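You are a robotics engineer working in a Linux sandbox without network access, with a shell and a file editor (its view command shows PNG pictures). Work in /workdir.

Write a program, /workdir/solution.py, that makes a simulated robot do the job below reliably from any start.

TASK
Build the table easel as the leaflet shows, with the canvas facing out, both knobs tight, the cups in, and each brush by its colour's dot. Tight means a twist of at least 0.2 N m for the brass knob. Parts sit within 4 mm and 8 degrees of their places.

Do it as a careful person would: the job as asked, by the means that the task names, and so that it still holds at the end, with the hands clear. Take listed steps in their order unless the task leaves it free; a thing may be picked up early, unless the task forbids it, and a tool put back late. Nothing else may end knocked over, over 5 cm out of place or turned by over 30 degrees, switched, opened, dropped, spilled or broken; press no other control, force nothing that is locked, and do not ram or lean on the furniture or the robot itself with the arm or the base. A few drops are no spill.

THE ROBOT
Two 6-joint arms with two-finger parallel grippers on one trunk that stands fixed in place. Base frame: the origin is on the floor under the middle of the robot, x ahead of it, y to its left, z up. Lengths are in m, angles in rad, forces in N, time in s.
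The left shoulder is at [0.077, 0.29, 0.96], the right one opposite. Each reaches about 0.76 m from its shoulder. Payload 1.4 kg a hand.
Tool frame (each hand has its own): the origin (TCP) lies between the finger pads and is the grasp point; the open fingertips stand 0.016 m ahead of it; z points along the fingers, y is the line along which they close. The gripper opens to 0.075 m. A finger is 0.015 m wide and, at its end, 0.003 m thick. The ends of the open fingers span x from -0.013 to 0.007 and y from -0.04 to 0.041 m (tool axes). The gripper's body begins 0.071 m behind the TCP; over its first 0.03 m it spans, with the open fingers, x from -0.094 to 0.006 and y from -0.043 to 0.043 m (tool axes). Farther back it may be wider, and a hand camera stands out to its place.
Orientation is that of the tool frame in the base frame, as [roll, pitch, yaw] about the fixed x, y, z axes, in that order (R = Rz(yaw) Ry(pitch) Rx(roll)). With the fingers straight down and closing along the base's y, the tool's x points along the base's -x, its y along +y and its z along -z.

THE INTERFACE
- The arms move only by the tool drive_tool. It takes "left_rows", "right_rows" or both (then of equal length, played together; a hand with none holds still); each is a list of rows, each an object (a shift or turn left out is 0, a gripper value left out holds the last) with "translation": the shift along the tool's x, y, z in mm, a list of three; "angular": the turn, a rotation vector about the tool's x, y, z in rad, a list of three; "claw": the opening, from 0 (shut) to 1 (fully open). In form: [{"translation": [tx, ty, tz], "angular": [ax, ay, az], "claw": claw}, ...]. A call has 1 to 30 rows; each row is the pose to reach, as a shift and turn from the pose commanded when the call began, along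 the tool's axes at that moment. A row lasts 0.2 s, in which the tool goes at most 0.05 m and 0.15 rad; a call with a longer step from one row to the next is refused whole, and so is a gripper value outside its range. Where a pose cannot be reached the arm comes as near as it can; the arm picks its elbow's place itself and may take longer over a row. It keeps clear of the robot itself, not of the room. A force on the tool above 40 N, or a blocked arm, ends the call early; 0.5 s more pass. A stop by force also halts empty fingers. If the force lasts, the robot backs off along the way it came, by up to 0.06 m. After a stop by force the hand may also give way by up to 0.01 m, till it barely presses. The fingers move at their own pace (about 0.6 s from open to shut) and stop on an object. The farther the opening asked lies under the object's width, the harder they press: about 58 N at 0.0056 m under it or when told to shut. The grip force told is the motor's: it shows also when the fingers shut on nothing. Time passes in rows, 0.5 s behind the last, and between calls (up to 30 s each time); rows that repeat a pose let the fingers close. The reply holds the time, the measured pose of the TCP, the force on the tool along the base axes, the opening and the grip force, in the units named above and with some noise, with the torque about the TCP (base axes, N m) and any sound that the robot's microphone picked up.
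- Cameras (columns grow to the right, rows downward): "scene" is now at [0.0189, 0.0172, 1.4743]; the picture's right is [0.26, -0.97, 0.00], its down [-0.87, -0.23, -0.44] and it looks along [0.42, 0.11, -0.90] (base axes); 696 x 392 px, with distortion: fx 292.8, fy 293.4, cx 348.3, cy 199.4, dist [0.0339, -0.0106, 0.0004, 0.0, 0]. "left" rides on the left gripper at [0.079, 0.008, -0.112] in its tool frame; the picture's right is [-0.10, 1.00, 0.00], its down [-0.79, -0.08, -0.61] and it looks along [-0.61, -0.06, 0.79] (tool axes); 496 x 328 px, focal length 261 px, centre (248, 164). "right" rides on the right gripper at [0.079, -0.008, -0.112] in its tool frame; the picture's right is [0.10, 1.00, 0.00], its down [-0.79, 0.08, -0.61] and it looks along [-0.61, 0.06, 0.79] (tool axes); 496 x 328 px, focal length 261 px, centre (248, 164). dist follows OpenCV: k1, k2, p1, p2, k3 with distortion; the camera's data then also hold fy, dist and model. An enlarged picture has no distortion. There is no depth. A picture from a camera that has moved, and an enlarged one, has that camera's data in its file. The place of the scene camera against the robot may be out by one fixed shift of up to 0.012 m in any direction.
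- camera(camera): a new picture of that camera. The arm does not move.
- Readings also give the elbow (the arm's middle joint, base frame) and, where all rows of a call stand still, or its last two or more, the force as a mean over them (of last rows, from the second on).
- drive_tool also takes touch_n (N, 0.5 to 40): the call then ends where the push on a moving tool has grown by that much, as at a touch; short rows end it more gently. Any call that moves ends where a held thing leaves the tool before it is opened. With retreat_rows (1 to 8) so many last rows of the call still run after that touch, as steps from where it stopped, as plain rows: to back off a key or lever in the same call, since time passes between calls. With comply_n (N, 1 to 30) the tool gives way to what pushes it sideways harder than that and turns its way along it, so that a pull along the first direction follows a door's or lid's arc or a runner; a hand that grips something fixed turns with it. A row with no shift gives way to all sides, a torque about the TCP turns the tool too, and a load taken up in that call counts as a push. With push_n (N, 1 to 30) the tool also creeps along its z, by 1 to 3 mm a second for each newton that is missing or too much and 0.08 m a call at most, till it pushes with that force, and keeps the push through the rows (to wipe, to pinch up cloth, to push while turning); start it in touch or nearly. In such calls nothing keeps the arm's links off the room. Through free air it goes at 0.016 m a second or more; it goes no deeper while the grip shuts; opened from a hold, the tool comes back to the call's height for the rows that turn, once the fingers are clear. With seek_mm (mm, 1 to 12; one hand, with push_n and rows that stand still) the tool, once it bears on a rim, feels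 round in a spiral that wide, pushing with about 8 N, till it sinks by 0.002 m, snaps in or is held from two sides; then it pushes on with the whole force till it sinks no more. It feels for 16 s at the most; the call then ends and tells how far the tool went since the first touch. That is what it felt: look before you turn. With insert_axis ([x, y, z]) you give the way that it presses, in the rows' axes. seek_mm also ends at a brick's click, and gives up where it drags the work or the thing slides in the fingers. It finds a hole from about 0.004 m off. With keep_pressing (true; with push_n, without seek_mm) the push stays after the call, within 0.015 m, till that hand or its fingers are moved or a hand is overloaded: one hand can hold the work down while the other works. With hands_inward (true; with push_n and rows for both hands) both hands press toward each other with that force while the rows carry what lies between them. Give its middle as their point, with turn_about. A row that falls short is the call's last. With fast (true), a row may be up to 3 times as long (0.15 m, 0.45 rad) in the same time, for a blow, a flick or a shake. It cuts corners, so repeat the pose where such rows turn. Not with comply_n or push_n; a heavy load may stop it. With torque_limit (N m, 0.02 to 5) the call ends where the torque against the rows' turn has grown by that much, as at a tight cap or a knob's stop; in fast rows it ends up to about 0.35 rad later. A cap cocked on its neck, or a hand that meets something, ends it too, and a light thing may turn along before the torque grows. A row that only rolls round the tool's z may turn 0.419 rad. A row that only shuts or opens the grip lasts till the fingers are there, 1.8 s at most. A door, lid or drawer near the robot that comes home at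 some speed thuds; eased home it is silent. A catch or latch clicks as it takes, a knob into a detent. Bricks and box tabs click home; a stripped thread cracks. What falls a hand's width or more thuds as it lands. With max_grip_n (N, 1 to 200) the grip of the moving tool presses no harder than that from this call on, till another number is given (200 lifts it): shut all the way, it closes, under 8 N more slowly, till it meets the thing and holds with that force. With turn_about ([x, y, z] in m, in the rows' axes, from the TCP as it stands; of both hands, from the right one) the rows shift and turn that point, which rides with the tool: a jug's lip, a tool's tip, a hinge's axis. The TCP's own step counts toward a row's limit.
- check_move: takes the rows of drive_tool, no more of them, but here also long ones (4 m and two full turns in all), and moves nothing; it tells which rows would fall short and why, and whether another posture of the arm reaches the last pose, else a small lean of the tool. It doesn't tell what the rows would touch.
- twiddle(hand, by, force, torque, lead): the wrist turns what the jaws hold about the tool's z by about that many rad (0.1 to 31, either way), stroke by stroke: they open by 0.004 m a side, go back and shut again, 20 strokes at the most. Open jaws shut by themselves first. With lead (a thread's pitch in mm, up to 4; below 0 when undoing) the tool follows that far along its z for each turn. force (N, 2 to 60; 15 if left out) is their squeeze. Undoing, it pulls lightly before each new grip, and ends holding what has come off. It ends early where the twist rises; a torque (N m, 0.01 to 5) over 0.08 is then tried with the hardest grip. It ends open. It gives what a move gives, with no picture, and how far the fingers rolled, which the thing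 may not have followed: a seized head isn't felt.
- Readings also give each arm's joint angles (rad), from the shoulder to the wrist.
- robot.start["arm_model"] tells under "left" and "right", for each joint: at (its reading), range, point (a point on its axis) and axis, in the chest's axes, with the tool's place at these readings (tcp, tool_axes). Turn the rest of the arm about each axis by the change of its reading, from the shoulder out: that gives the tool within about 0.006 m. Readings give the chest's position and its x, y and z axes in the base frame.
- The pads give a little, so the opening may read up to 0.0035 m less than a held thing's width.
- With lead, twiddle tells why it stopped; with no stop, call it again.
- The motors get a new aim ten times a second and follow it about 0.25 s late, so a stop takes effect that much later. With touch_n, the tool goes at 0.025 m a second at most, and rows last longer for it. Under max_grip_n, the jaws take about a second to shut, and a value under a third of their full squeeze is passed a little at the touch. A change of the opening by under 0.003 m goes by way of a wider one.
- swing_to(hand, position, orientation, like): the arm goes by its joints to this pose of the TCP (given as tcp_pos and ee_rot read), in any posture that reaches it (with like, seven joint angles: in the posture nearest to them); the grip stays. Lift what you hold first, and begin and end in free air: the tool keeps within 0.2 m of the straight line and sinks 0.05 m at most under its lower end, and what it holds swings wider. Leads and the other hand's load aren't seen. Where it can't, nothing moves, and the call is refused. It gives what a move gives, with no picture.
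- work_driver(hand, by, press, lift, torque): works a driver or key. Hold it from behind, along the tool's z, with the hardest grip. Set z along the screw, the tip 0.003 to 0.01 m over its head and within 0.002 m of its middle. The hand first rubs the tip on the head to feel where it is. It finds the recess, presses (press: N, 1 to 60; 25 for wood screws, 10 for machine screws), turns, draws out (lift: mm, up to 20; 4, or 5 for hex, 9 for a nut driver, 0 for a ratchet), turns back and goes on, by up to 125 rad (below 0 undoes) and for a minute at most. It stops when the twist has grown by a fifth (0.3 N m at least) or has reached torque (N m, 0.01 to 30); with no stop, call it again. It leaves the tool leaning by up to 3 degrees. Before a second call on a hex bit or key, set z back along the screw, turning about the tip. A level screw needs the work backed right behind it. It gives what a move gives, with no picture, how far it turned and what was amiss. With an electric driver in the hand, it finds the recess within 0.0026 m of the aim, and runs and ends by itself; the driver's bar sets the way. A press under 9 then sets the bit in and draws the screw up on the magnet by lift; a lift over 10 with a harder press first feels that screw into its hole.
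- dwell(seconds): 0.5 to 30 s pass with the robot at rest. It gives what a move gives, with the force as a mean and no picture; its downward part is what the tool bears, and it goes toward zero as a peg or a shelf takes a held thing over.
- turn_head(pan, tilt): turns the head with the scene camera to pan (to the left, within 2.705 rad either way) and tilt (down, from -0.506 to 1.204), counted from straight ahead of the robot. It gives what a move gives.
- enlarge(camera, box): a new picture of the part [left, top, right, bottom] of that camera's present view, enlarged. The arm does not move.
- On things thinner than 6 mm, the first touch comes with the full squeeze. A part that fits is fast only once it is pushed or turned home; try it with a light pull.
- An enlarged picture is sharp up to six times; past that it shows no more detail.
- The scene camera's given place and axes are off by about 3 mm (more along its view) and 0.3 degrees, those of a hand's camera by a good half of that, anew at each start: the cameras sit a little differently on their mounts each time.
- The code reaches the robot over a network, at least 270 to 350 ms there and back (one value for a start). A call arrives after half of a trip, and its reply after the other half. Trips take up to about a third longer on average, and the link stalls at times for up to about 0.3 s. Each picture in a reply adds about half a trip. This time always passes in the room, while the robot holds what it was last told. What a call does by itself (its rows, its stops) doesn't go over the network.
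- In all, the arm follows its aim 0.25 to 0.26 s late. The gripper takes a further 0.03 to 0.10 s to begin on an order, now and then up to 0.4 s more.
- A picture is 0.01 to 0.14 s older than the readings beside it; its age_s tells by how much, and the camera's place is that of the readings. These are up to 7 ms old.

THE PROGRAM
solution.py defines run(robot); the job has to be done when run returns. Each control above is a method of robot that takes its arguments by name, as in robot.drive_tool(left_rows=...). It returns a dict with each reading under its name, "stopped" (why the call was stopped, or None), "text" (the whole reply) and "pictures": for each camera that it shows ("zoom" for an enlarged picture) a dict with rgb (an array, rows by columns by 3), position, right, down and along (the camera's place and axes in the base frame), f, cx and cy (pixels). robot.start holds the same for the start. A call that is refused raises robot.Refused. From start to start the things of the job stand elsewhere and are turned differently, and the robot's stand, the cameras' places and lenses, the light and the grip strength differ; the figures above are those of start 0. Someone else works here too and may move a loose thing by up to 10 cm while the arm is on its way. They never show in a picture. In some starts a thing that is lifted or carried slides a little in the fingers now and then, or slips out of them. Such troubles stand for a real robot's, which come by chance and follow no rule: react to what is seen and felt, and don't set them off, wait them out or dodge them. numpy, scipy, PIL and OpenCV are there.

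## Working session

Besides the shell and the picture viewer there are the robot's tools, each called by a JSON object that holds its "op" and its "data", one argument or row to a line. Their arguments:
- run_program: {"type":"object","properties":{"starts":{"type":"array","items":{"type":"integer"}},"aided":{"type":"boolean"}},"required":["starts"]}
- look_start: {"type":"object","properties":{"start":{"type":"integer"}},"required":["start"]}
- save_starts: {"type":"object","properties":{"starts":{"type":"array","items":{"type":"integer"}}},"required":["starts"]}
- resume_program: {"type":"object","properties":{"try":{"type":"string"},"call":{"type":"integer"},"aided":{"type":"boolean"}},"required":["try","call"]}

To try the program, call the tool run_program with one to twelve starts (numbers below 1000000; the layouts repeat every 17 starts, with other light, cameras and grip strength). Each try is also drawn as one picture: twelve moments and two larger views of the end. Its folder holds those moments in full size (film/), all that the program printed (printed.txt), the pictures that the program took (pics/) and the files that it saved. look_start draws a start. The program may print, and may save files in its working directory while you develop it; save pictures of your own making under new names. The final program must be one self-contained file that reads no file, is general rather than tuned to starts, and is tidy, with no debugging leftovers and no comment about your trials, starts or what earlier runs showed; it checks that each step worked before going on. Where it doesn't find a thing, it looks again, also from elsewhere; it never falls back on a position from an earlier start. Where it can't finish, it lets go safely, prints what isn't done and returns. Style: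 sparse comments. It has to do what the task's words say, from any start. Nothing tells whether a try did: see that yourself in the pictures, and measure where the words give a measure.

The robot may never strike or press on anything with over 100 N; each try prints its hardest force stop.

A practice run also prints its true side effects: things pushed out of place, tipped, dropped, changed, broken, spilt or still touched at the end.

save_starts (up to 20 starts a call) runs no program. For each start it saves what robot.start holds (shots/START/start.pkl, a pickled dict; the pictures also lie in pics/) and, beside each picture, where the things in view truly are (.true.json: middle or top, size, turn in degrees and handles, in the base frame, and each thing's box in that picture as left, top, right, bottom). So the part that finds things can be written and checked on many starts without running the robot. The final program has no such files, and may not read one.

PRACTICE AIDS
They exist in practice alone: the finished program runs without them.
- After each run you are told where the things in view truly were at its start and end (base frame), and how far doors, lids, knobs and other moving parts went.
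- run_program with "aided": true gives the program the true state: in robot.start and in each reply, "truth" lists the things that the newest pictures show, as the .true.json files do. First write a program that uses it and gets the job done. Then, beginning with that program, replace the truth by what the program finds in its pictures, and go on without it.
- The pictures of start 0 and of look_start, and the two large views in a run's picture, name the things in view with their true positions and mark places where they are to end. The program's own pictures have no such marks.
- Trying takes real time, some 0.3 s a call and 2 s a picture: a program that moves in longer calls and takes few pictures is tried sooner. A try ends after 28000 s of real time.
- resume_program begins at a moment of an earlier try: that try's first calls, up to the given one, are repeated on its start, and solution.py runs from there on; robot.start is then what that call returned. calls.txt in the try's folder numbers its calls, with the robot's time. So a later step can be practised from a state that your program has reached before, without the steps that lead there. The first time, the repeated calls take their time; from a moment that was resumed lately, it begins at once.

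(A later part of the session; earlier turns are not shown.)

```bash
cd /workdir && cat src/f_robot.py
```

```text
from e_vision import *  #dev


# ---------------------------------------------------------------- what is believed about robot and parts

class Setback(Exception):
    """A step did not go as planned."""


class Belief:
    """One joint Gaussian over the errors of all that is estimated; each owner has a block in it."""

    def __init__(self):
        self.cov, self.owners = np.zeros((0, 0)), []

    def claim(self, owner, cov):
        self.cov = block_diag(self.cov, cov)
        self.owners.append(owner)
        return slice(len(self.cov) - len(cov), len(self.cov))

    def rates(self, block, M):
        out = np.zeros((6, len(self.cov)))
        out[:, block] = M
        return out

    def blur(self, block, cov, keep=1.0):
        self.cov[block] *= keep
        self.cov[:, block] *= keep
        self.cov[block, block] += cov

    def jolt(self, members, centre, cov):
        """Adds the doubt from one rigid move of several (block, place) about a centre."""
        rates = sum(self.rates(block, lever(place - centre).T) for block, place in members)
        self.cov += rates.T @ cov @ rates

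    def whiten(self, rates):
        """Nudges with these rates as L @ x with x unit normal, and what x tells about all errors."""
        L = np.linalg.cholesky(rates @ self.cov @ rates.T + 1e-9 * np.eye(len(rates)))
        return L, np.linalg.solve(L, rates @ self.cov).T

    def learn(self, fit):
        change = fit.gain @ fit.x
        self.cov -= fit.gain @ (np.eye(len(fit.x)) - fit.cov) @ fit.gain.T
        for owner in self.owners:
            owner.correct(change[owner.block])


class Thing:
    """A part. Its place counts from the room, or from the tool of the arm that holds it."""

    def __init__(self, kind, belief):
        self.kind, self.belief = kind, belief
        self.block = belief.claim(self, spread(0, 0))
        self.place = self.arm = None
        self.fitted, self.seats = False, None

    @property
    def shape(self):
        return SHAPES[self.kind]

    @property
    def T(self):
        return self.arm.H @ self.place if self.arm else self.place

    @property
    def middle(self):
        return apply(self.T, self.shape.middle)

    def put(self, place, cov, arm=None, about=None):
        self.forget()
        self.place, self.arm = place, arm
        if arm:
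            arm.held = self
        self.blur(cov, 0.0, about)

    def forget(self):
        if self.arm:
            self.arm.held = None
        self.place = self.arm = None

    def blur(self, cov, keep=1.0, about=None):
        """Adds doubt: about the grasp point if held, else about the middle or a given point."""
        if about is None:
            about = np.zeros(3) if self.arm else self.middle
        M = lever(self.place[:3, 3] - about)
        if self.kind in ROUND:
            M = M @ block_diag(np.eye(3), np.eye(3) - np.outer(self.place[:3, 2], self.place[:3, 2]))
        self.belief.blur(self.block, M @ cov @ M.T, keep)

    def doubt(self):
        d = np.diag(self.belief.cov)[self.block]
        return math.sqrt(abs(d[:3].sum() + np.median(d[3:]) * self.shape.radius ** 2))

    def rates(self):
        if not self.arm:
            return self.belief.rates(self.block, np.eye(6))
        return self.arm.rates_at(self.T) + self.belief.rates(self.block, np.kron(np.eye(2), self.arm.H[:3, :3]))

    def correct(self, change):
        if self.place is not None:
            self.place = nudged(self.place, change)


class Finger:
    def __init__(self, arm, side):
        self.arm, self.side = arm, side

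    @property
    def shape(self):
        return FINGERS[self.side]

    @property
    def T(self):
        return self.arm.H @ pose(EY * self.side * self.arm.width / 2)

    def rates(self):
        return self.arm.rates_at(self.T)


class Eye:
    """What the head's camera and the hands' cameras have in common."""
    gains = np.ones(3)

    def picture(self, around=None, margin=0.03):
        """The whole view, or the part round some points enlarged."""
        zoom = 1
        if around is not None:
            uv = self.whole.project(np.atleast_2d(around))
            pad = margin * self.whole.f / norm(np.atleast_2d(around).mean(0) - self.camera[:3, 3])
            zoom = min(6, (self.whole.size / (np.ptp(uv, axis=0) + 2 * pad)).min())
        if zoom < 1.2:
            view = self.whole = View(self.robot.camera(camera=self.name)['pictures'][self.name], self)
        else:
            size = np.ceil(self.whole.size / zoom)
            corner = np.clip((uv.min(0) + uv.max(0) - size) / 2, 0, self.whole.size - size).round()
            box = [int(v) for v in (*corner, *(corner + size))]
            view = View(self.robot.enlarge(camera=self.name, box=box)['pictures']['zoom'], self)
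        self.told(view.told)
        view.n = getattr(self.robot, 'n', 0)  #dev
        return view


class Head(Eye):
    name = 'scene'

    def __init__(self, robot, belief):
        self.robot, self.belief = robot, belief
        self.block = belief.claim(self, spread(0, 0))
        self.camera = self.whole = None

    def turn(self, pan, tilt):
        self.robot.turn_head(pan=pan, tilt=tilt)
        self.robot.dwell(seconds=0.5)
        self.camera = None
        self.belief.blur(self.block, spread(4, 0.007), 0.0)
        return self.picture()

    def told(self, T):
        if self.camera is None:
            self.camera = T
        self.belief.blur(self.block, spread(0.05, 0.0001))

    def rates(self):
        return self.belief.rates(self.block, np.eye(6))

    def correct(self, change):
        if self.camera is not None:
            self.camera = nudged(self.camera, change)


def rows_of(steps):
    return [{'translation': (M[:3, 3] / MM).tolist(), 'angular': rotvec(M[:3, :3]).tolist()} for M in steps]


class Arm(Eye):
    """An arm with its camera. Poses are true ones: pictures teach it how far its readings are off."""
    ERRORS = np.array([
        [0.025] * 6,                                   # the joints' zeros
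        [0.0, 0.004, 0.004, 0.015, 0.02, 0.02],        # sag for each N m
        [0.0, 0.002, 0.002, 0.004, 0.004, 0.004],      # play taken up by gravity
        [0.002] * 6,                                   # play taken up by the last move
        [0.005] * 6,                                   # the joints' gains
        [0.0012, 0.0012, 0.0012, 0.002, 0.002, 0.003], # what changes from stop to stop
        [0.009, 0.009, 0.009, 0.008, 0.008, 0.008],    # the shoulder's place
        [0.0018, 0.0018, 0.003, 0.004, 0.004, 0.004]]) # the camera's place on the hand
    USUAL = np.array([0, 0.5, -0.2, -0.9, 0, 0])
    STIFFNESS = np.array([80, 80, 80, 10, 10, 10])
    FRICTION = np.array([[0.14, 0.0, 0.18, 0.025, 0.025, 0.015], [0, 0.045, 0, 0, 0, 0]])  # N m, and share of the load

    def __init__(self, robot, name, belief):
        self.robot, self.name, self.belief = robot, name, belief
        self.side = 1 if name == 'left' else -1
        self.chain = Chain(robot.start['arm_model'][name], np.array(robot.start['chest position']))
        self.block = belief.claim(self, np.diag(self.ERRORS.ravel() ** 2))
        self.mount_block = slice(self.block.start + 36, self.block.start + 42)
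        self.errors, self.drift, self.angles = np.zeros((8, 6)), np.zeros(6), None
        self.fingers = [Finger(self, side) for side in (-1, 1)]
        self.whole = View(robot.start['pictures'][name], self)
        self.aim = self.pose_in(robot.start)
        self.lens = inv(self.aim) @ self.whole.told
        self.parked, self.trim, self.held = False, np.zeros(3), None
        self.wish, self.sense = self.chain.solve(self.aim), np.zeros(6)
        self.read(robot.start)

    def pose_in(self, reply):
        return pose(reply[self.name + '_tcp_pos'], from_rpy(reply[self.name + '_ee_rot']))

    def read(self, reply):
        self.width, self.grip = reply[self.name + '_gripper_width'], reply[self.name + '_finger_force']
        self.force = np.array(reply.get(self.name + '_mean force', reply[self.name + '_force']))
        self.torque, self.posture = np.array(reply[self.name + '_torque']), list(reply[self.name + '_joint angles'])
        self.stands_at(self.pose_in(reply))

    def told(self, T):
        self.stands_at(T @ inv(self.lens))

    def stands_at(self, reading):
        angles = self.chain.solve(reading)
        if self.angles is not None:
            keep = math.exp(-0.01 - norm(angles - self.angles) / 0.2)
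            self.unsettle(1 - keep ** 2, keep)
        self.reading, self.angles = reading, angles
        self.lag = self.chain.solve(self.aim) - angles
        idle = self.friction(angles) / self.STIFFNESS + 0.0025
        self.terms = self.error_terms(angles, self.STIFFNESS * (self.lag - np.clip(self.lag, -idle, idle)))
        self.correct(np.zeros(self.errors.size))

    def unsettle(self, amount, keep=1.0):
        block = slice(self.block.start + 30, self.block.start + 36)
        self.belief.blur(block, np.diag(self.ERRORS[5] ** 2) * amount, keep)

    def gravity(self, q):
        T, points, axes = self.chain.forward(q)
        centres = np.vstack([(points[1:4] + points[2:5]) / 2, apply(T, [[-0.044, 0, -0.15], [-0.04, 0, -0.085]])])
        weights = np.triu(np.ones((6, 6)))[:, 1:] * [12.8, 9.8, 4.9, 3.9, 6.9]
        moment = weights @ centres - weights.sum(1, keepdims=True) * points
        return moment[:, 0] * axes[:, 1] - moment[:, 1] * axes[:, 0]

    def friction(self, q):
        return self.FRICTION[0] + self.FRICTION[1] * np.abs(self.gravity(q))

    def error_terms(self, q, effort):
        load = self.gravity(q) - effort
        return np.array([np.ones(6), load, np.tanh(load / 0.05), self.drift, q - self.USUAL, np.ones(6)])

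    def correct(self, change):
        self.errors += change.reshape(8, 6)
        self.mount = shifted(turned_about(np.eye(4), self.chain.shoulder, self.errors[6, 3:]), self.errors[6, :3])
        self.q = self.angles + (self.terms * self.errors[:6]).sum(0)
        self.H = self.tool(self.q)
        self.camera = self.H @ self.lens @ nudged(np.eye(4), self.errors[7])

    def rates_at(self, T):
        J = self.chain.jacobian(self.q)
        M = np.hstack([J * term for term in self.terms] + [lever(self.H[:3, 3] - self.chain.shoulder), 0 * J])
        return self.belief.rates(self.block, lever(T[:3, 3] - self.H[:3, 3]) @ M)

    def rates(self):
        out = self.rates_at(self.camera)
        out[:, self.block.stop - 6:self.block.stop] = np.kron(np.eye(2), self.camera[:3, :3])
        return out

    def tool(self, q):
        return self.mount @ self.chain.forward(q)[0]

    def joints(self, H):
        return self.chain.solve(inv(self.mount) @ H)

    def slack(self, q):
        return np.minimum(self.chain.slack(q - self.q + self.angles), self.chain.slack(q) + 0.02)

    def body(self, q, width):
        """The shapes of forearm, wrist, palm, camera and the two fingers, each with its pose."""
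        fore, wrist, H = (self.mount @ T for T in self.chain.links(q))
        return [(FOREARM, fore), (WRIST, wrist), (PALM, H), (CAMERAS[self.side], H)] + [
            (FINGERS[side], H @ pose(EY * side * width / 2)) for side in (-1, 1)]

    def command(self, H, force=np.zeros(3), point=np.zeros(3)):
        """The pose to ask for next, so that the tool truly gets to H against load and friction, and presses at a point."""
        q, wrench = self.joints(shifted(H, self.trim)), np.append(force, np.cross(point - H[:3, 3], force))
        if self.held:
            lift = EZ * WEIGHTS.get(self.held.kind, 0.1)
            wrench += np.append(lift, np.cross(H[:3, :3] @ apply(self.held.place, self.held.shape.middle), lift))
        effort = wrench @ self.chain.jacobian(q)
        terms = self.error_terms(q - self.q + self.angles, effort)
        terms[[3, 5]] *= math.exp(-norm(q - self.q) / 0.2)
        q = q - (terms * self.errors[:6]).sum(0)
        self.wish, self.sense = q, np.clip(self.sense + (q - self.wish) / 0.0015, -1, 1)
        q = q + (effort + self.sense * self.friction(q)) / self.STIFFNESS
        return self.chain.forward(self.chain.within_reach(q))[0]

    def send(self, aims, jaws=None, **options):
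        """Plays commanded poses, one a row. Gives why the arm was stopped, or None."""
        while aims:
            steps = list(itertools.takewhile(lambda M: norm(rotvec(M[:3, :3])) < 2.6,
                                             (inv(self.aim) @ A for A in aims[:30])))
            rows = rows_of(steps)
            if jaws is not None:
                rows[0]['claw'] = float(np.clip(jaws / OPENING, 0, 1))
            reply = self.robot.drive_tool(**{self.name + '_rows': rows}, **options)
            for step in np.diff(self.chain.solve(np.array([self.aim] + aims[:len(rows)])), axis=0):
                self.drift = np.clip(self.drift + step / 0.007, -1, 1)
            self.aim, aims = aims[len(rows) - 1], aims[len(rows):]
            self.unsettle(0.1, 0.95)
            self.read(reply)
            self.parked = False
            stopped = reply['stopped'] or next((why for key, why in reply.items() if 'out of reach' in key), None)
            if stopped:
                note('stopped', stopped)  #dev
                self.anchor(self.reading)
                return stopped
        return None

    def vet(self, aims):
        rows = rows_of(inv(self.aim) @ np.array(aims[::-1][::len(aims) // 30 + 1][::-1]))
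        verdict = self.robot.check_move(**{self.name + '_rows': rows})['text']
        if 'fall short' in verdict:
            raise Setback(verdict)

    def rows(self, aims, pace):
        """Straight lines through commanded poses, no more than pace in a row."""
        rows = [self.aim]
        for aim in aims:
            start, step = rows[-1], gap(aim, rows[-1])
            count = math.ceil(max(norm(step[:3]) / pace, norm(step[3:]) / 0.14, 1))
            rows += [nudged(start, step * k / count) for k in range(1, count + 1)]
        return rows[1:]

    def play(self, aims, pace, jaws=None):
        rows = self.rows(aims, pace)
        if pace > 0.04:
            self.vet(rows)
        stopped = self.send(rows, jaws)
        if stopped or (self.held and self.width < 3 * MM):
            raise Setback(stopped or 'it slipped from the fingers')

    def glide(self, poses, pace=0.012, jaws=None):
        self.play([self.command(H) for H in poses], pace, jaws)

    def reach(self, poses, within=1.5 * MM, pace=0.008):
        """Glides through free air, then makes up for what the last pose was missed by."""
        self.glide(poses, pace)
        for _ in range(4):
            off = poses[-1][:3, 3] - self.H[:3, 3]
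            note('   reach', off / MM)  #dev
            if norm(off) < within:
                break
            self.trim = np.clip(self.trim + 0.7 * off, -6 * MM, 6 * MM)
            self.glide(poses[-1:])
            within *= 1.15

    def rest(self):
        self.read(self.robot.dwell(seconds=0.5))

    def set_jaws(self, width):
        self.send([self.aim] * 2, width)

    def swing_to(self, aim, **options):
        reply = self.robot.swing_to(hand=self.name, position=aim[:3, 3].tolist(), orientation=to_rpy(aim[:3, :3]), **options)
        self.aim = self.pose_in(reply) if reply['stopped'] else aim
        self.read(reply)

    def anchor(self, aim):
        """Rows count from the commanded pose. This makes it a known one, close to where the tool is."""
        self.aim = aim
        self.stands_at(self.reading)
        with contextlib.suppress(self.robot.Refused):
            self.swing_to(aim, like=self.posture)
```

```bash
cd /workdir && cat src/h_plan.py
```

```text
from g_world import *  #dev


# ---------------------------------------------------------------- grasps and paths

class Grasp:
    """The tool's pose on a part. Point lies between the pads; their tips end dip below it and at most deep past it (mm)."""

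    def __init__(self, point, yaw, tilt, width, cost=0.0, dip=99, frame=np.eye(4), deep=14):
        R = tool_axes(yaw * DEG, tilt * DEG)
        beyond = np.clip((dip - 5.7 * abs(R[2, 0])) / max(-R[2, 2], 0.01), 3, deep)
        self.G = at_mm(*point) @ frame @ pose(R=R) @ at_mm(z=beyond - 16)
        self.width, self.cost = width * MM, cost


def bar_grasps(kind):
    """Across the bar; leaning to the front, where that keeps the hand's camera clear of the uprights."""
    (front, _, bottom), (back, _, top) = SHAPES[kind].low / MM, SHAPES[kind].high / MM
    top = min(top, 11.8)
    leans = {'brace': (0, 8, 12, 16, 20, 24), 'ledge': (0, 8, 12, 16, 20), 'clamp': (0, 9), 'rail': (0, 10, 18)}[kind]
    spots = (-30, -15, 0, 10, 20, 30, 40) + (87,) * (kind == 'brace')
    for lean, yaw, tilt, y, shallow in itertools.product(leans, (90, -90), range(-60, 61, 5), spots, (0, 3.3)):
        frame = spin(EY, -lean)
        width = frame[:3, 0] @ [back - front, 0, top - bottom]
        point = np.array([back, y, top]) - frame[:3, 0] * width / 2 + frame[:3, 2] * (shallow - 5 * (lean == 0))
        cost = (lean / 20) ** 2 + min(y / 60, 1) ** 2 + (tilt / 80) ** 2 + shallow / (2.5 if lean else 6)
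        yield Grasp(point, yaw, tilt, width, cost, 6.5, frame)


def grasps(kind):
    product = itertools.product
    if kind in BARS:
        return list(bar_grasps(kind))
    if kind == 'base':
        return [Grasp((-30, y, 19), 0, tilt, 38, ((tilt - 65) / 20) ** 2, 12) for y, tilt in product(POSTS, range(30, 66, 5))]
    if kind == 'upright':
        return [Grasp((0, 0, z), yaw, tilt, 14 if yaw else 20, min(abs(tilt - 50) / 60, 1) ** 2 + z / 400 + (deep < 14), deep=deep)
                for z, yaw, tilt, deep in product((180, 165, 150, 130, 110), (0, 90), range(-130, 131, 10), (14, 4.5))]
    if kind == 'canvas':
        return [Grasp((0, y, 89), yaw, tilt, 12.9, (y / 60) ** 2)
                for y, yaw, tilt in product(range(-40, 41, 10), (90, -90), range(-60, 61, 5))]
    if kind == 'peg':
        return [Grasp((0, 0, z), 0, tilt, 14, ((tilt - 40) / 60) ** 2 + ((z + 10) / 6) ** 2, 5, spin(EY, -90))
                for z, tilt in product((-10, -12, -14), range(-20, 61, 5))]
    if kind == 'cup':
        return [Grasp((0, 0, z), 0, tilt, 30, (tilt / 120) ** 2 + abs(z - 32) / 30, dip, deep=9)
                for (z, dip), tilt in product(((32, 8), (20, 12), (10, 8)), range(-140, 141, 5))]
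    if kind == 'knob':
        return [Grasp((0, 0, 9.5), 0, tilt, 25.8, ((tilt - 50) / 30) ** 2, 7) for tilt in range(-40, 66, 5)]
    return [Grasp((0, 0, z), 0, tilt, 14, min(abs(tilt - 30) / 60, 1) ** 2 + z / 60 + (deep < 14), deep=deep)
            for z, tilt, deep in product((52, 60, 76), range(-130, 131, 10), (14, 4.5))]


def twins(kind):
    """The turns that leave a part looking the same."""
    count = {'peg': 8, 'upright': 2, 'brace': 2, 'rail': 2}.get(kind, 24 if kind in ROUND else 1)
    return np.array([spin(EZ, 360 * k / count) for k in range(count)])


class Seat:
    """A part's place. short(d) is its pose d mm before it is home; it engages at depth and is guided from snug on."""

    def __init__(self, short, depth, forces=(), wiggle=0.0, cost=0.0, snug=999):
        self.short, self.depth, self.forces, self.wiggle, self.cost, self.snug = short, depth, forces, wiggle, cost, snug
        self.caught = max(depth - 6.5, 3.2)

    def way(self):
        marks = [self.depth + 16, *np.linspace(self.depth, 0, int(self.depth / 17) + 2)]
        return np.array([self.short(d) for d in marks])

    def axis(self):
        return unit(self.short(0)[:3, 3] - self.short(1)[:3, 3])

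    def left(self, thing):
        """How many mm the part still has to go."""
        return float((self.short(0)[:3, 3] - thing.T[:3, 3]) @ self.axis()) / MM

    def twin(self, thing):
        """Of the turns that leave the part looking the same, the one that it has here."""
        return max(twins(thing.kind), key=lambda turn: ((self.short(0) @ turn)[:3, :3] * thing.T[:3, :3]).sum())

    def has(self, thing, left=3.0, aside=3.2, degrees=6.5):
        """Whether the part is in, with no more than so much left to go."""
        T = self.short(self.left(thing)) @ self.twin(thing)
        turn = angle(T[:3, 2], thing.T[:3, 2]) if thing.kind in ROUND else norm(gap(thing.T, T)[3:])
        return -4 < self.left(thing) < left and norm(thing.T[:3, 3] - T[:3, 3]) < aside * MM and turn < degrees * DEG

    def engages(self, thing):
        return bool(self.forces) and self.has(thing, self.caught, 4.5, 15)


def lying(T, cost=0.0):
    return Seat(lambda d: shifted(T, EZ * d * MM), 16, cost=cost)


def as_found(thing):
    """The canvas may also be taken at a slant: the closing fingers then tip it forward in its rack."""
    T, leans = thing.T, (0, 5, 9, 13, 17, 21) if thing.kind == 'canvas' and thing.T[2, 2] > 0.9 else (0,)
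    return [lying(turned_about(T, apply(T, EZ * 0.089), -T[:3, 1] * lean * DEG), (lean / 15) ** 2) for lean in leans]


class Transfer:
    """Finds the cheapest chain of grasps that takes a part from the first of some stations to the second,
    if need be by way of the others. A station is a list of seats. Clearances are worked out only when they matter."""

    def __init__(self, planner, thing, stations):
        self.planner, self.thing = planner, thing
        self.obstacles = planner.obstacles(planner.arms[0], thing)
        self.holds = list(itertools.product(planner.arms, grasps(thing.kind)))
        self.prices = np.array([g.cost for _, g in self.holds])
        self.tools = np.array([g.G for _, g in self.holds])
        for failed in planner.mishaps:
            alike = (self.tools[:, :3, :3] * failed.grasp.G[:3, :3]).sum((1, 2)) > 2.95
            self.prices += np.array([arm is failed.arm for arm, _ in self.holds]) * (0.2 + 0.4 * alike)
        self.tips = np.array([apply(g.G, np.vstack([f.points + EY * k * g.width / 2 for k, f in FINGERS.items()]))
                              for _, g in self.holds])
        self.variants, self.costs, self.rated = [], [], {}
        self.least = np.zeros((0, len(self.holds)))
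        self.extend(stations)

    def extend(self, stations):
        turns = twins(self.thing.kind)
        for seats in stations:
            ways = np.concatenate([seat.way() @ turns[:, None] for seat in seats])
            floor = min(apply(ways[0, -1], self.thing.shape.points)[:, 2].min(), self.planner.kit[2, 3])
            above = (self.tips @ ways[:, -1, 2, :3].T).min(1) + ways[:, -1, 2, 3] > floor - MM
            costs = np.full(above.shape, np.inf)
            for arm in self.planner.arms:
                h, j = np.nonzero(above & np.array([[a is arm] for a, _ in self.holds]))
                far = norm(ways[0, -1, :3, 3] - arm.chain.shoulder)
                costs[h, j] = self.planner.strain(arm, ways[j] @ self.tools[h, None]) + far
            self.variants.append(list(itertools.product(seats, turns)))
            self.costs.append(costs + [seat.cost for seat, _ in self.variants[-1]])
        self.least = np.array([costs.min(1) for costs in self.costs])

    def rate(self, station, hold):
        """Adds the cost of clearance to a hold's best variant at a station. False if that was done before."""
        j = self.costs[station][hold].argmin()
        if (station, hold, j) in self.rated:
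            return False
        (arm, grasp), (seat, turn) = self.holds[hold], self.variants[station][j]
        if clearance([(PALM, grasp.G), (CAMERAS[arm.side], grasp.G)], [(self.thing.shape, np.eye(4))], 0.01) < 4 * MM:
            rating = (np.inf,)
        elif seat.forces:
            rating = (self.planner.crowding(arm, seat.way()[::-1] @ turn @ grasp.G, grasp.width + 5 * MM, self.obstacles),)
        else:
            rating = self.planner.way_out(arm, seat.short(0) @ turn @ grasp.G, grasp.width, self.obstacles)
        self.rated[station, hold, j] = rating
        self.costs[station][hold, j] += rating[0] - 0.1
        self.least[station, hold] = self.costs[station][hold].min()
        return True

    def leg(self, a, b):
        while True:
            totals = self.least[a] + self.least[b] + self.prices
            hold = totals.argmin()
            if totals[hold] == np.inf:
                return None
            if not (self.rate(b, hold) or self.rate(a, hold)):
                break
        i, j = (self.costs[station][hold].argmin() for station in (a, b))
        (arm, grasp), (start, turn), (seat, twin) = self.holds[hold], self.variants[a][i], self.variants[b][j]
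        return SimpleNamespace(cost=totals[hold], thing=self.thing, arm=arm, grasp=grasp, approach=self.rated[a, hold, i][1:],
                               turn=inv(self.thing.T) @ start.short(0) @ turn, seat=seat, twin=twin)

    def detour(self, limit):
        """The first leg of the cheapest chain with the fewest stops, none of whose legs costs over the limit."""
        best = (2 * limit, None)
        for tries in range(60 * (len(self.least) > 2)):
            onward = [(self.least + self.least[1] + self.prices).min(1)]
            while len(onward) < (5 if onward[-1][0] == np.inf else 2):
                by_hold = (self.least[2:] + onward[-1][2:, None]).min(0)
                onward.append((self.least + by_hold + self.prices).min(1))
            if onward[-1][0] + 0.1 * tries >= best[0]:
                break
            chain = [0]
            for rest in onward[-2::-1]:
                chain.append(2 + ((self.least[2:] + self.least[chain[-1]] + self.prices).min(1) + rest[2:]).argmin())
            legs = [self.leg(a, b) for a, b in zip(chain, chain[1:] + [1])]
            if all(leg and leg.cost < limit for leg in legs):
                best = min(best, (sum(leg.cost for leg in legs), legs[0]), key=lambda option: option[0])
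                note('  detour', tries, chain, np.array([leg.cost for leg in legs]), len(self.rated))  #dev
        return best[1]


class Planner(World):
    MARGIN = 0.022

    def obstacles(self, arm, but=None):
        other = self.other(arm)
        return ([(s, self.kit) for s in [TABLE, LEAFLET, MAT] + PROPS + RACKS] + [(TRUNK, arm.mount)]
                + [(t.shape, t.T) for t in self.known() if t.arm is not arm and t is not but]
                + other.body(other.q, other.width)[:6 * (but is None)])

    def room(self, arm, q, width, obstacles, enough, load=()):
        """The clearance of fingers and load, or that of the rest of the arm less a margin."""
        body = arm.body(q, width)
        near = clearance(body[4:] + [(s, body[2][1] @ T) for s, T in load], obstacles, enough)
        if body[2][1][0, 3] - arm.mount[0, 3] < 0.4:  # the robot guards its trunk by the readings
            near = clearance(arm.body(q - arm.q + arm.angles, width), [(TRUNK, arm.mount)], near + 4 * MM) - 4 * MM
        return clearance(body[:4], obstacles, near + 4 * MM) - 4 * MM

    def escape(self, arm, q, room):
        """The shortest straight way out of a tight place, as joint angles."""
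        H, here, best = arm.tool(q), room(q), [q]
        ways = [-H[:3, 2], EZ, -self.kit[:3, 0]]
        ways += [unit(a + b) for a, b in itertools.combinations(ways, 2)] + [EY, -EY]
        paths, most = [[q] for _ in ways], here + 3 * MM
        for distance in np.arange(0.01, 0.3 * (here < 0.012), 0.01):
            for k in [k for k, path in enumerate(paths) if path]:
                q = arm.joints(shifted(H, ways[k] * distance))
                free = room(q)
                paths[k] = paths[k] + [q] if arm.slack(q) > 0.02 and free > min(here - 0.5 * MM, 0.6 * here) else None
                if paths[k] and free > most:
                    best, most = paths[k], free
            if most > self.MARGIN:
                break
        return best

    def route(self, arm, ends, room):
        """A free path in joint space, by two trees that grow toward each other."""
        rng = self.rng
        tools = [arm.tool(q) for q in ends]
        rooms = [room(q) - 2 * MM for q in ends]

        def length(step):
            return norm(step[:3]) + 0.18 * norm(step[3:])

        def advance(a, b):
            done = s = 0.0
            while done < 1:
                q = a + (b - a) * s
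                need = min(self.MARGIN, *(r + 0.12 * length(gap(arm.tool(q), H)) for r, H in zip(rooms, tools)))
                spare = room(q) - min(need, max(need * care, 5 * MM))
                if spare < 0:
                    break
                done, s = s, min(1.0, s + (spare + 0.012) / max(length(arm.chain.jacobian(q) @ (b - a)), 1e-6))
            return done

        def grow(tree, target):
            branch = min(tree, key=lambda path: norm(path[-1] - target))
            done = advance(branch[-1], target)
            if done > 0.1:
                tree.append(branch + [branch[-1] + (target - branch[-1]) * (done if done == 1 else 0.8 * done)])
            return done

        def cut_short(path):
            if len(path) < 3:
                return path
            last = next((k for k in range(len(path) - 1, 1, -1) if advance(path[0], path[k]) == 1), 1)
            return [path[0]] + cut_short(path[last:])

        care = 1.0
        if advance(*ends) == 1:
            return list(ends)
        trees = [[[q]] for q in ends]
        for k in range(1500):
            tree, other, care = trees[k % 2], trees[1 - k % 2], min(1, 120 / (k + 1))
            q = tree[rng.integers(len(tree))][-1]
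            H = shifted(arm.tool(q + (other[0][0] - q) * rng.uniform() ** 2), EZ * 0.25 * rng.uniform(0.2, 1) ** 2)
            scatter = min(0.03 * k, 1.5) * rng.uniform()
            target = arm.joints(nudged(H, rng.normal(size=6) * np.repeat([0.08, 0.4], 3) * scatter))
            if arm.slack(target) > 0.06 and grow(tree, target) > 0.1 and grow(other, tree[-1][-1]) == 1:
                note('  route', k)  #dev
                return cut_short(trees[0][-1] + trees[1][-1][-2::-1])
        raise Setback('no free way for the %s arm' % arm.name)

    def travel(self, arm, H, jaws=None):
        """Takes the tool to a pose through free air, slowly where things are near."""
        obstacles, load = self.obstacles(arm), [(arm.held.shape, arm.held.place)] if arm.held else []
        arm.trim = np.zeros(3)

        def room(q, width=max(jaws or 0, arm.width)):
            return self.room(arm, q, width, obstacles, 0.05, load)

        out = self.escape(arm, arm.q, lambda q: room(q, arm.width))
        arm.glide([arm.tool(q) for q in out[1:]], 0.015)
        home = self.escape(arm, arm.joints(H), room)
        path = self.route(arm, (arm.q, home[-1]), room) + home[-2::-1]
        fine = np.vstack([np.linspace(a, b, int(np.abs(b - a).max() / 0.01) + 2) for a, b in zip(path, path[1:])])
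        poses = [arm.tool(q) for q in fine]
        steps = np.array([gap(B, A) for A, B in zip(poses, poses[1:])])
        care = self.MARGIN / np.clip([room(q) for q in fine[::5]], self.MARGIN / 3, self.MARGIN)
        time = np.max([np.linalg.norm(steps[:, :3], axis=1) / 0.04, np.linalg.norm(steps[:, 3:], axis=1) / 0.12,
                       np.abs(np.diff(fine, axis=0)).max(1) / 0.14], axis=0)
        time = (time * care.repeat(5)[:len(time)]).cumsum()
        count = math.ceil(time[-1]) + 2
        pace = np.minimum(np.minimum(np.arange(count), np.arange(count)[::-1]) + 1, 3).cumsum()
        marks = np.searchsorted(time, pace[:-1] / pace[-1] * time[-1])
        arm.glide([poses[k] for k in marks] + [H], 0.048, jaws)
        off = gap(arm.aim, arm.reading)
        if norm(off[:3]) > 15 * MM or norm(off[3:]) > 0.06:
            note('travel OFF', off / MM)  #dev
            arm.anchor(arm.reading)
            raise Setback('the %s arm did not get there' % arm.name)

    def park(self, arm):
        if not arm.parked:
            self.travel(arm, self.parking(arm))
            arm.anchor(arm.aim)
            arm.parked = True

    def parking(self, arm):
        return arm.mount @ pose([0.2, 0.58 * arm.side, 1.03], tool_axes(arm.side * 1.1, 0.4))

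    def view_from_hand(self, arm, targets, busy=(), unlike=None, distances=(0.22, 0.27, 0.34), dips=(20, 30, 40, 50, 65)):
        """Brings a free hand's camera to where it sees the points, from another side than unlike does."""
        targets = np.atleast_2d(targets)
        middle, options = targets.mean(0), []
        first = unit((self.head.camera[:3, 3] if unlike is None else unlike) - middle)
        for yaw, dip, roll, distance in itertools.product(range(0, 360, 15), dips, (0, 25, -25), distances):
            along = rot(EZ * yaw * DEG) @ rot(EY * dip * DEG) @ rot(EX * roll * DEG)
            C = pose(middle - along[:, 0] * distance, along[:, [1, 2, 0]]) @ spin(EX, -14)
            H = C @ inv(arm.lens)
            cost = 4 * distance + abs(roll) / 100 + 3 * max(0, 0.9 - angle(-along[:, 0], first))
            options.append((cost + norm(H[:3, 3] - arm.H[:3, 3]), H, C[:3, 3]))
        joints = arm.joints(np.array([H for _, H, _ in options]))
        obstacles = self.obstacles(arm) + list(busy)
        blockers = self.blockers(arm)[0] + [(s, T, 5 * MM) for s, T in busy]
        for k in sorted(np.flatnonzero(arm.slack(joints) > 0.1), key=lambda k: options[k][0]):
            _, H, eye = options[k]
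            X = targets + unit(eye - targets) * 0.02
            if unhidden(eye, X, blockers).all() and self.room(arm, joints[k], OPENING, obstacles, 0.04) > 0.03:
                self.travel(arm, H, OPENING)
                return True
        return False

    def strain(self, arm, poses):
        """A cost for being near the ends of the arm's reach, over the last axis of an array of poses."""
        q = arm.joints(poses)
        slack = arm.slack(q).min(-1)
        cost = 2 * np.maximum(0, 1 - slack / 0.18) ** 2 + 0.08 * (q[..., 4:] ** 2).sum(-1).mean(-1)
        return np.where(slack > 0.025, cost, np.inf)

    def crowding(self, arm, poses, width, obstacles, forced=False):
        least = 8 * MM
        for q in arm.joints(np.array(poses)):
            least = self.room(arm, q, width, obstacles, least)
            if least < 0.5 * MM and not forced:
                return np.inf
        return 1.5 * (1 - least / (8 * MM)) ** 2

    def way_out(self, arm, H, width, obstacles, forced=False):
        """The cost, opening and offset with which the open hand best comes to or leaves a pose."""
        best, back = (np.inf, None, None), -H[:3, 2]
        for extra, cost in ((16, 0.0), (10, 0.15), (6, 0.5)):
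            jaws = min(width + extra * MM, OPENING)
            here = self.crowding(arm, [H], jaws, obstacles, forced)
            for k, way in enumerate((back, unit(back + EZ), EZ)):
                poses = np.array([shifted(H, way * d) for d in (0, 0.012, 0.025, 0.04)])
                total = cost + 0.05 * k + min(self.strain(arm, poses), 3 if forced else np.inf)
                if total + here < best[0]:
                    later = self.crowding(arm, poses[1:], jaws, obstacles, forced)
                    total += max(here, later) + 0.3 * later
                    best = min(best, (total, jaws, way * 0.04), key=lambda option: option[0])
        return best

    def stages(self, thing):
        """Free places where the part could be put down: on the mat, and for a bar across the base."""
        obstacles = [(s, T) for s, T in self.obstacles(self.arms[0], thing) if s not in (MAT, TABLE)]
        spots = list(itertools.product(range(-160, 60, 15), range(-400, 401, 25), range(0, 360, 15)))
        usual, others = RESTS.get(thing.kind, ([], []))
        seats = []
        for x, turn in itertools.product((-34, -40, -46) * (thing.kind in BARS), (0, 180)):
            T = self.base.T @ at_mm(x, 0, BASE_TOP) @ spin(EZ, turn) @ resting(thing.kind, usual[0])
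            if clearance([(thing.shape, T)], [(t.shape, t.T) for t in self.known()[1:] if t is not thing], 0.01) > 7 * MM:
                seats.append([lying(T)])
        for degrees in others + usual[:1] * (thing.kind not in SLOTS):
            rest, count = resting(thing.kind, degrees), len(seats) + 250
            for x, y, yaw in np.random.default_rng(0).permutation(spots):
                T = at_mm(x, y) @ spin(EZ, yaw) @ rest
                if len(seats) < count and MAT.outside(apply(T, thing.shape.points)[:, :2], 2).max() < -8 * MM:
                    room = clearance([(thing.shape, self.kit @ T)], obstacles, 0.04)
                    if room > 0.014:
                        seats.append([lying(self.kit @ T, (1 - room / 0.04) ** 2)])
        return seats

    def plan(self, things, seats):
        """The next move of one of the parts: into a seat, or else to where it can be grasped better."""
        transfers = [Transfer(self, thing, [as_found(thing), seats]) for thing in things]
        best = min(filter(None, (transfer.leg(0, 1) for transfer in transfers)), key=lambda leg: leg.cost, default=None)
        if best is None or best.cost > 5:
            for transfer in transfers:
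                transfer.extend(self.stages(transfer.thing))
                first = transfer.detour(best.cost - 1 if best else np.inf)
                if first:
                    return first
        if best is None:
            raise Setback('no grasp serves')
        return best
```

```bash
cd /workdir && cat src/g_world.py
```

```text
from f_robot import *  #dev


# ---------------------------------------------------------------- finding and following the parts

PARTS = ('canvas', 'ledge', 'clamp', 'rail', *BRUSH_COLOURS, 'upright', 'upright', 'brace',
         'cup', 'cup', 'knob', 'knob', 'peg', 'peg')
RESTS = {  # the ways in which a part can lie, as turns about its y; the usual ones come first
    'canvas': ([0], [90]), 'ledge': ([0], [-90, 90, 164]), 'clamp': ([9.4, 0], [-90, 90, 180]),
    'rail': ([0], [90]), 'brace': ([0], [90]), 'upright': ([0], [90]), 'peg': ([90], [0]),
    'cup': ([0], [90, 180]), 'knob': ([0], [90, 180]), **{colour: ([0], [90]) for colour in BRUSH_COLOURS}}

SLOTS = {  # where the racks hold parts upright
    'upright': [(0, -190), (70, -190)], 'canvas': [(80, -325)],
    **{colour: [(5, y) for y in (-255, -300, -345, -390)] for colour in BRUSH_COLOURS}}


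def resting(kind, degrees):
    """A part's pose on the plane z = 0, its middle over the origin."""
    T = spin(EY, degrees)
    X = apply(T, SHAPES[kind].points)
    return shifted(T, -np.array([*(X.min(0) + X.max(0))[:2] / 2, X[:, 2].min()]))


class World:
    def __init__(self, robot):
        self.robot, self.belief = robot, Belief()
        self.head = Head(robot, self.belief)
        self.arms = [Arm(robot, name, self.belief) for name in ('left', 'right')]
        self.things = [Thing(kind, self.belief) for kind in ('base', *PARTS)]
        self.base, self.kit = self.things[0], None
        self.base.fitted = True
        self.rng, self.mishaps = np.random.default_rng(0), []

    def known(self):
        return [t for t in self.things if t.place is not None]

    def other(self, arm):
        return self.arms[arm is self.arms[0]]

    def blockers(self, eye, but=None):
        """What hides things from an eye: that which stands in the room, and that which rides with it."""
        room = [(s, self.kit, -0.3 * MM) for s in PROPS + RACKS if s is not but]
        room += [(t.shape, t.T, (-0.3 if t is self.base else 0.3) * MM) for t in self.known() if t is not but and t.arm is not eye]
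        riders = [(t.shape, t.T, 1.5 * MM) for t in self.known() if t is not but and t.arm is eye]
        for arm in self.arms:
            body = arm.body(arm.q, arm.width)
            fingers = [(f.shape, f.T, 1.2 * MM) for f in arm.fingers if f is not but]
            if arm is eye:
                riders += fingers + [(PALM, arm.H, 3 * MM)]
            else:
                room += fingers + [(s, T, 4 * MM) for s, T in body[:4]]
        return room, [(s, inv(eye.camera) @ T, grow) for s, T, grow in riders]

    def weigh(self, views, things, fixtures=(), tries=1500):
        """Fits things, and the cameras along with them, to the views."""
        owners = list(dict.fromkeys(v.eye for v in views)) + things
        L, gain = self.belief.whiten(np.vstack([o.rates() for o in owners]))
        rows = dict(zip(owners, L.reshape(-1, 6, len(L))))
        sights = []
        for v in views:
            sights += [Sight(v, t.shape, t.T, rows[t], rows[v.eye], *self.blockers(v.eye, t), t) for t in things]
            sights += [Sight(v, s, self.kit, 0 * L[:6], rows[v.eye], *self.blockers(v.eye, s)) for s in fixtures]
        fit = Fit(sights, tries)
        fit.gain = gain
        return fit

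    def in_view(self, view, shape, T):
        middle = apply(T, shape.middle)
        depth = (middle - view.T[:3, 3]) @ view.T[:3, 2]
        if depth < shape.radius:
            return depth > -shape.radius
        return view.inside(view.project(middle), -1.3 * shape.radius / depth * view.f)

    def orient(self, view, but=()):
        """Places a camera by the board and the well known parts; parts that are not where they were get doubted."""
        marks = [t for t in self.known() if not t.arm and t not in but and t.doubt() < 1.5 * MM
                 and self.in_view(view, t.shape, t.T)]
        fixtures = [s for s in PROPS + RACKS if self.in_view(view, s, self.kit)] + [MAT]
        for tries in (1500, 6000):
            fit = self.weigh([view], marks, fixtures, tries)
            before = view.T  #dev
            if fit.count < 40 or fit.match > 0.5:
                break
            if view.eye is not self.head and tries == 1500:
                view.eye.unsettle(25)
        if fit.count < 40 or fit.match < 0.5:
            note('orient FAILED' if fit.count >= 40 else '  orient none', view.eye.name, fit.count, fit.match)  #dev
            return False
        self.belief.learn(fit)
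        note('  orient', view.eye.name, fit.count, fit.match, fit.x @ fit.x, gap(view.T, before) / MM)  #dev
        for s in fit.sights:
            if s.thing and len(s.match) > 25 and s.match.mean() < 0.35:
                note('doubt', s.thing.kind, len(s.match), s.match.mean())  #dev
                s.thing.blur(spread(2, 0.03))
        self.balance(view)
        return True

    def balance(self, view):
        grid = itertools.product(np.linspace(MAT.low[0], MAT.high[0], 22)[1:-1], np.linspace(-0.4, 0.4, 60), [0])
        X = apply(self.kit, list(grid))
        X = X[Sight(view, MAT, self.kit, None, None, *self.blockers(view.eye)).shown(X, view.T)]
        if len(X) > 200:
            view.eye.gains = MAT_COLOUR / np.median(view.rgb[view.pixels(view.project(X))], axis=0)

    def follow(self, thing, views, tries=1500, least=0.5):
        """Refines a part's pose. True if it was seen, False if it is not there, None if it is out of sight."""
        views = [v for v in views if self.in_view(v, thing.shape, thing.T)]
        if not views:
            return None
        fit = self.weigh(views, [thing], tries=tries)
        before = thing.T  #dev
        if fit.count < 16:
            return None
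        seen = fit.match > least + 2 / fit.count + fit.x @ fit.x / 150 and fit.colour() > 0.3
        if seen:
            self.belief.learn(fit)
        note('  follow' if seen else 'follow FAILED', thing.kind, *[f'{s.view.eye.name[0]}{len(s.match)}:{s.match.sum() / max(len(s.match), 1):.2f}/{getattr(s, "b", 0):.1f}' for s in fit.sights], 'col', fit.colour(), 'x2', fit.x @ fit.x, gap(thing.T, before) / MM)  #dev
        return bool(seen)

    def look(self, views, thing=None, least=0.5):
        """Takes in new views. Tells whether the given part was seen in them."""
        for view in views:
            self.orient(view, [thing])
        seen = self.follow(thing, views, least=least) if thing else None
        for other in self.known():
            if other is not thing and not other.arm and other.doubt() > 1.5 * MM:
                self.follow(other, views, 500)
        for view in views:  #dev
            keep_view(self, view)  #dev
        check(self, thing, len(views))  #dev
        return seen

    def find_kit(self, view):
        """Finds the green mat and fits the board's outlines to the picture."""
        hsv = cv2.cvtColor(cv2.GaussianBlur(view.rgb.astype(np.float32), (0, 0), 1.2), cv2.COLOR_RGB2HSV)
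        best = None
        for hues in ((62, 172), (100, 200), (48, 120)):
            mask = cv2.morphologyEx(cv2.inRange(hsv, (hues[0], 0.08, 50), (hues[1], 0.34, 220)),
                                    cv2.MORPH_OPEN, np.ones((3, 3)))
            _, labels, stats, _ = cv2.connectedComponentsWithStats(mask)
            for label in np.flatnonzero(stats[1:, cv2.CC_STAT_AREA] > 3000) + 1:
                eye = view.T[:3, 3]
                flat = view.on_level(np.argwhere(labels == label)[:, ::-1], eye[2] - 1) - eye
                a, b, c, _ = cv2.boxPoints(cv2.minAreaRect(flat[:, :2].astype(np.float32)))
                short, long = sorted((a - b, c - b), key=norm)
                middle = eye + np.array([*(a + c) / 2, -1]) * (MAT.high[1] - MAT.low[1]) / norm(long)
                for turn in (0, math.pi):
                    kit = pose(middle, rot(EZ * (heading(short) + turn))) @ pose(-EX * MAT.middle[0])
                    moves = np.diag([0.015, 0.015, 0.015, 0, 0, 0.03])
                    fit = Fit([Sight(view, s, kit, moves, 0 * moves) for s in [MAT, self.base.shape] + RACKS], 4000)
                    if best is None or fit.match > best[0]:
                        best = fit.match, nudged(kit, moves @ fit.x)
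            if best and best[0] > 0.55:
                note('kit', best[0], best[1][:3, 3] / MM, heading(best[1][:3, 0]) / DEG)  #dev
                self.kit = best[1]
                self.base.put(self.kit, spread((0.3, 0.3, 0.05), (0, 0, 0.002)))
                self.balance(view)
                return True
        return False

    def likely_poses(self, thing, view, rests):
        """Poses on the table at which the part's outline and colour fit a view, the best first."""
        shape, eye = thing.shape, view.T[:3, 3]
        paint = shape.paints[0]
        mask = view.painted(paint).astype(np.uint8)
        lookalikes = [(t.shape, t.T) for t in self.known() if paint in t.shape.paints or t.kind == 'canvas']
        for s, T in lookalikes:
            for corners in s.corners:
                if ((apply(T, corners) - eye) @ view.T[:3, 2]).min() > 0.03:
                    cv2.fillConvexPoly(mask, cv2.convexHull(view.project(apply(T, corners)).astype(np.int32)), 0)
        near = cv2.blur(mask.astype(np.float32), (int(0.012 * view.f / (eye[2] - self.kit[2, 3])) + 1,) * 2) > 0.15
        grid = np.stack(np.meshgrid(np.arange(-0.3, 0.24, 0.003), np.arange(-0.62, 0.66, 0.003), [0.0]), -1)
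        grid = apply(self.kit, grid.reshape(-1, 3))
        found, still = [], np.zeros((6, 1))
        for degrees in rests:
            rest = resting(thing.kind, degrees)
            heart = apply(rest, shape.spots[shape.paints == paint, :3].mean(0))
            rest = shifted(rest, -heart * [1, 1, 0])
            uv = view.project(grid + EZ * heart[2])
            places = grid[view.inside(uv) & near[view.pixels(uv)]]
            cells, members = np.unique((places[:, :2] / 0.12).round(), axis=0, return_inverse=True)
            reach = np.linalg.norm(apply(rest, shape.points)[:, :2], axis=1).max()
            turns = 1 if thing.kind in ROUND and degrees != 90 else 4 * int(np.clip(reach / 0.004, 4, 18))
            for cell, yaw in itertools.product(range(len(cells)), np.arange(turns) * 360 / turns):
                here, lie = places[members.ravel() == cell], pose(R=self.kit[:3, :3]) @ spin(EZ, yaw) @ rest
                scale = view.f / norm(here.mean(0) - eye)
                sight = Sight(view, shape, shifted(lie, here.mean(0)), still, still)
                sight.prepare(np.zeros(1), shape.radius * scale / 6)
                if len(sight.X) > 15:
                    v, u = view.pixels(view.project(sight.X + (here - here.mean(0))[:, None]))
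                    score = (1 / (1 + (view.distances()[way_of(sight.normal), v, u] / (0.002 * scale)) ** 2)).mean(1)
                    found += [(score[k], shifted(lie, here[k])) for k in np.argsort(-score)[:12:3]]
        chosen = []
        for score, T in sorted(found, key=lambda f: -f[0])[:400]:
            if score > 0.4 and len(chosen) < 10 and all(
                    norm(apply(T, shape.middle) - apply(U, shape.middle)) > 0.008 or norm(gap(T, U)[3:]) > 0.6 for U in chosen):
                chosen.append(T)
        return [self.set_down(thing, T, eye) for T in chosen]

    def set_down(self, thing, T, eye):
        """Slides a pose along the line of sight onto the lowest level at which the part has room."""
        racked = T[2, 2] > 0.9 and thing.shape.high[2] > 0.09
        below = [(s, self.kit) for s in [MAT] + ([] if racked else [self.base.shape] + PROPS + RACKS)]
        ray = apply(T, thing.shape.middle) - eye
        foot = apply(T, thing.shape.points)[:, 2].min() - self.kit[2, 3]
        for level in (-MAT_THICK, 0, REST_HEIGHT + thing.shape.low[2] / MM, REST_HEIGHT, 19, BASE_TOP):
            lower = shifted(T, ray * (level * MM - foot) / ray[2])
            if clearance([(thing.shape, shifted(lower, EZ * up)) for up in (0, 0.005, 0.01)], below, 0) > -2 * MM:
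                break
        return lower

    def best_pose(self, thing, poses, view):
        """Fits the part from each pose; gives the poses that are borne out, the best first."""
        fits = []
        for T in poses:
            self.suppose(thing, T)
            fit = self.weigh([view], [thing], tries=400)
            T = nudged(T, fit.sights[0].moves @ fit.x)
            others = [(t.shape, t.T) for t in self.known()[1:] if t is not thing] + [(LEAFLET, self.kit)]
            if fit.count > 15 and fit.evidence() > 0 and clearance([(thing.shape, T)], others, 0) > -4 * MM:
                fits.append((fit.evidence(), T))
        thing.place = None
        return [T for _, T in sorted(fits, key=lambda f: -f[0])]

    def suppose(self, thing, T):
        lean = min(0.2, 0.004 / thing.shape.radius)
        thing.put(T, spread(3, np.array([lean, lean, 0.12])))

    def confirm(self, thing, eye):
        close = eye.picture(apply(thing.T, thing.shape.points))
        seen = self.follow(thing, [close], least=0.55)
        keep_view(self, close)  #dev
        return seen

    def find_at(self, thing, views, poses):
        """Looks for a part at some given poses, as in its rack."""
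        taken, fits = [t.middle for t in self.known() if t is not thing], []
        for T in poses:
            thing.put(T, spread(1, 0.015))
            shown = [v for v in views if self.in_view(v, thing.shape, T)]
            if shown and all(norm(thing.middle - middle) > 0.012 for middle in taken):
                fit = self.weigh(shown, [thing], tries=300)
                if fit.count > 15 and fit.match > 0.5 and fit.colour() > 0.5:
                    fits.append((fit.evidence(), T))
        for _, T in sorted(fits, key=lambda f: -f[0])[:2]:
            thing.put(T, spread(1, 0.015))
            if self.confirm(thing, views[0].eye):
                return True
        thing.forget()
        return False

    def find(self, thing, views, hints=()):
        """Looks for a part all over the views, and confirms it in an enlarged picture."""
        if self.find_at(thing, views, [self.kit @ at_mm(*slot) for slot in SLOTS.get(thing.kind, ())] + list(hints)):
            return True
        for rests in RESTS[thing.kind]:
            for view in views:
                poses = self.best_pose(thing, self.likely_poses(thing, view, rests), view)
                for _ in range(2):
                    if not poses:
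                        break
                    middle = apply(poses[0], thing.shape.middle)
                    close = view.eye.picture(apply(poses[0], thing.shape.points))
                    here = [norm(apply(T, thing.shape.middle) - middle) < 0.02 for T in poses]
                    for T in self.best_pose(thing, itertools.compress(poses, here), close)[:1]:
                        self.suppose(thing, T)
                        if self.follow(thing, [close]):
                            keep_view(self, close)  #dev
                            return True
                    thing.place = None
                    poses = [T for T, done in zip(poses, here) if not done]
        return False

    def keep_up(self):
        """Looks from above whether board, easel or loose parts have moved. Gives the parts that are gone."""
        robot = [(self.head.block, self.head.camera[:3, 3])] + [(arm.mount_block, arm.chain.shoulder) for arm in self.arms]
        easel = [(t.block, t.T[:3, 3]) for t in self.known() if t.fitted]
        view = self.head.picture(apply(self.kit, [*MAT.points, (0, 0, 0.25)]), 0.02)
        for members, seen in ((robot, lambda: self.orient(view, self.things)), (easel, lambda: self.follow(self.base, [view]))):
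            for shift in (0.4, 6, 30):
                self.belief.jolt(members, self.kit[:3, 3], spread((shift, shift, 0), (0, 0, shift / 300)))
                if seen() is not False:
                    break
        for thing in self.known()[1:]:
            thing.blur(spread(0.15, 0.003))
        self.look([view])
        gone = []
        for thing in self.known():
            if not thing.fitted and self.in_view(view, thing.shape, thing.T):
                fit = self.weigh([view], [thing], tries=0)
                if fit.count > 8 and (fit.match < 0.5 or fit.colour() < 0.4):
                    note('suspect', thing.kind, fit.count, fit.match, fit.colour())  #dev
                    thing.blur(spread(2, 0.04))
                    if self.confirm(thing, self.head) is False:
                        thing.forget()
                        gone.append(thing)
        return gone

    def overviews(self):
        """Three enlarged pictures that cover the table round the mat."""
        views = []
        for y in (-0.33, 0.35, 0.0):
            corners = [(x, y + dy, z) for x, z in ((-0.25, 0), (0.1, 0.2)) for dy in (-0.22, 0.22)]
            views.append(self.head.picture(apply(self.kit, corners), 0.0))
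            self.orient(views[-1])
        return views
```

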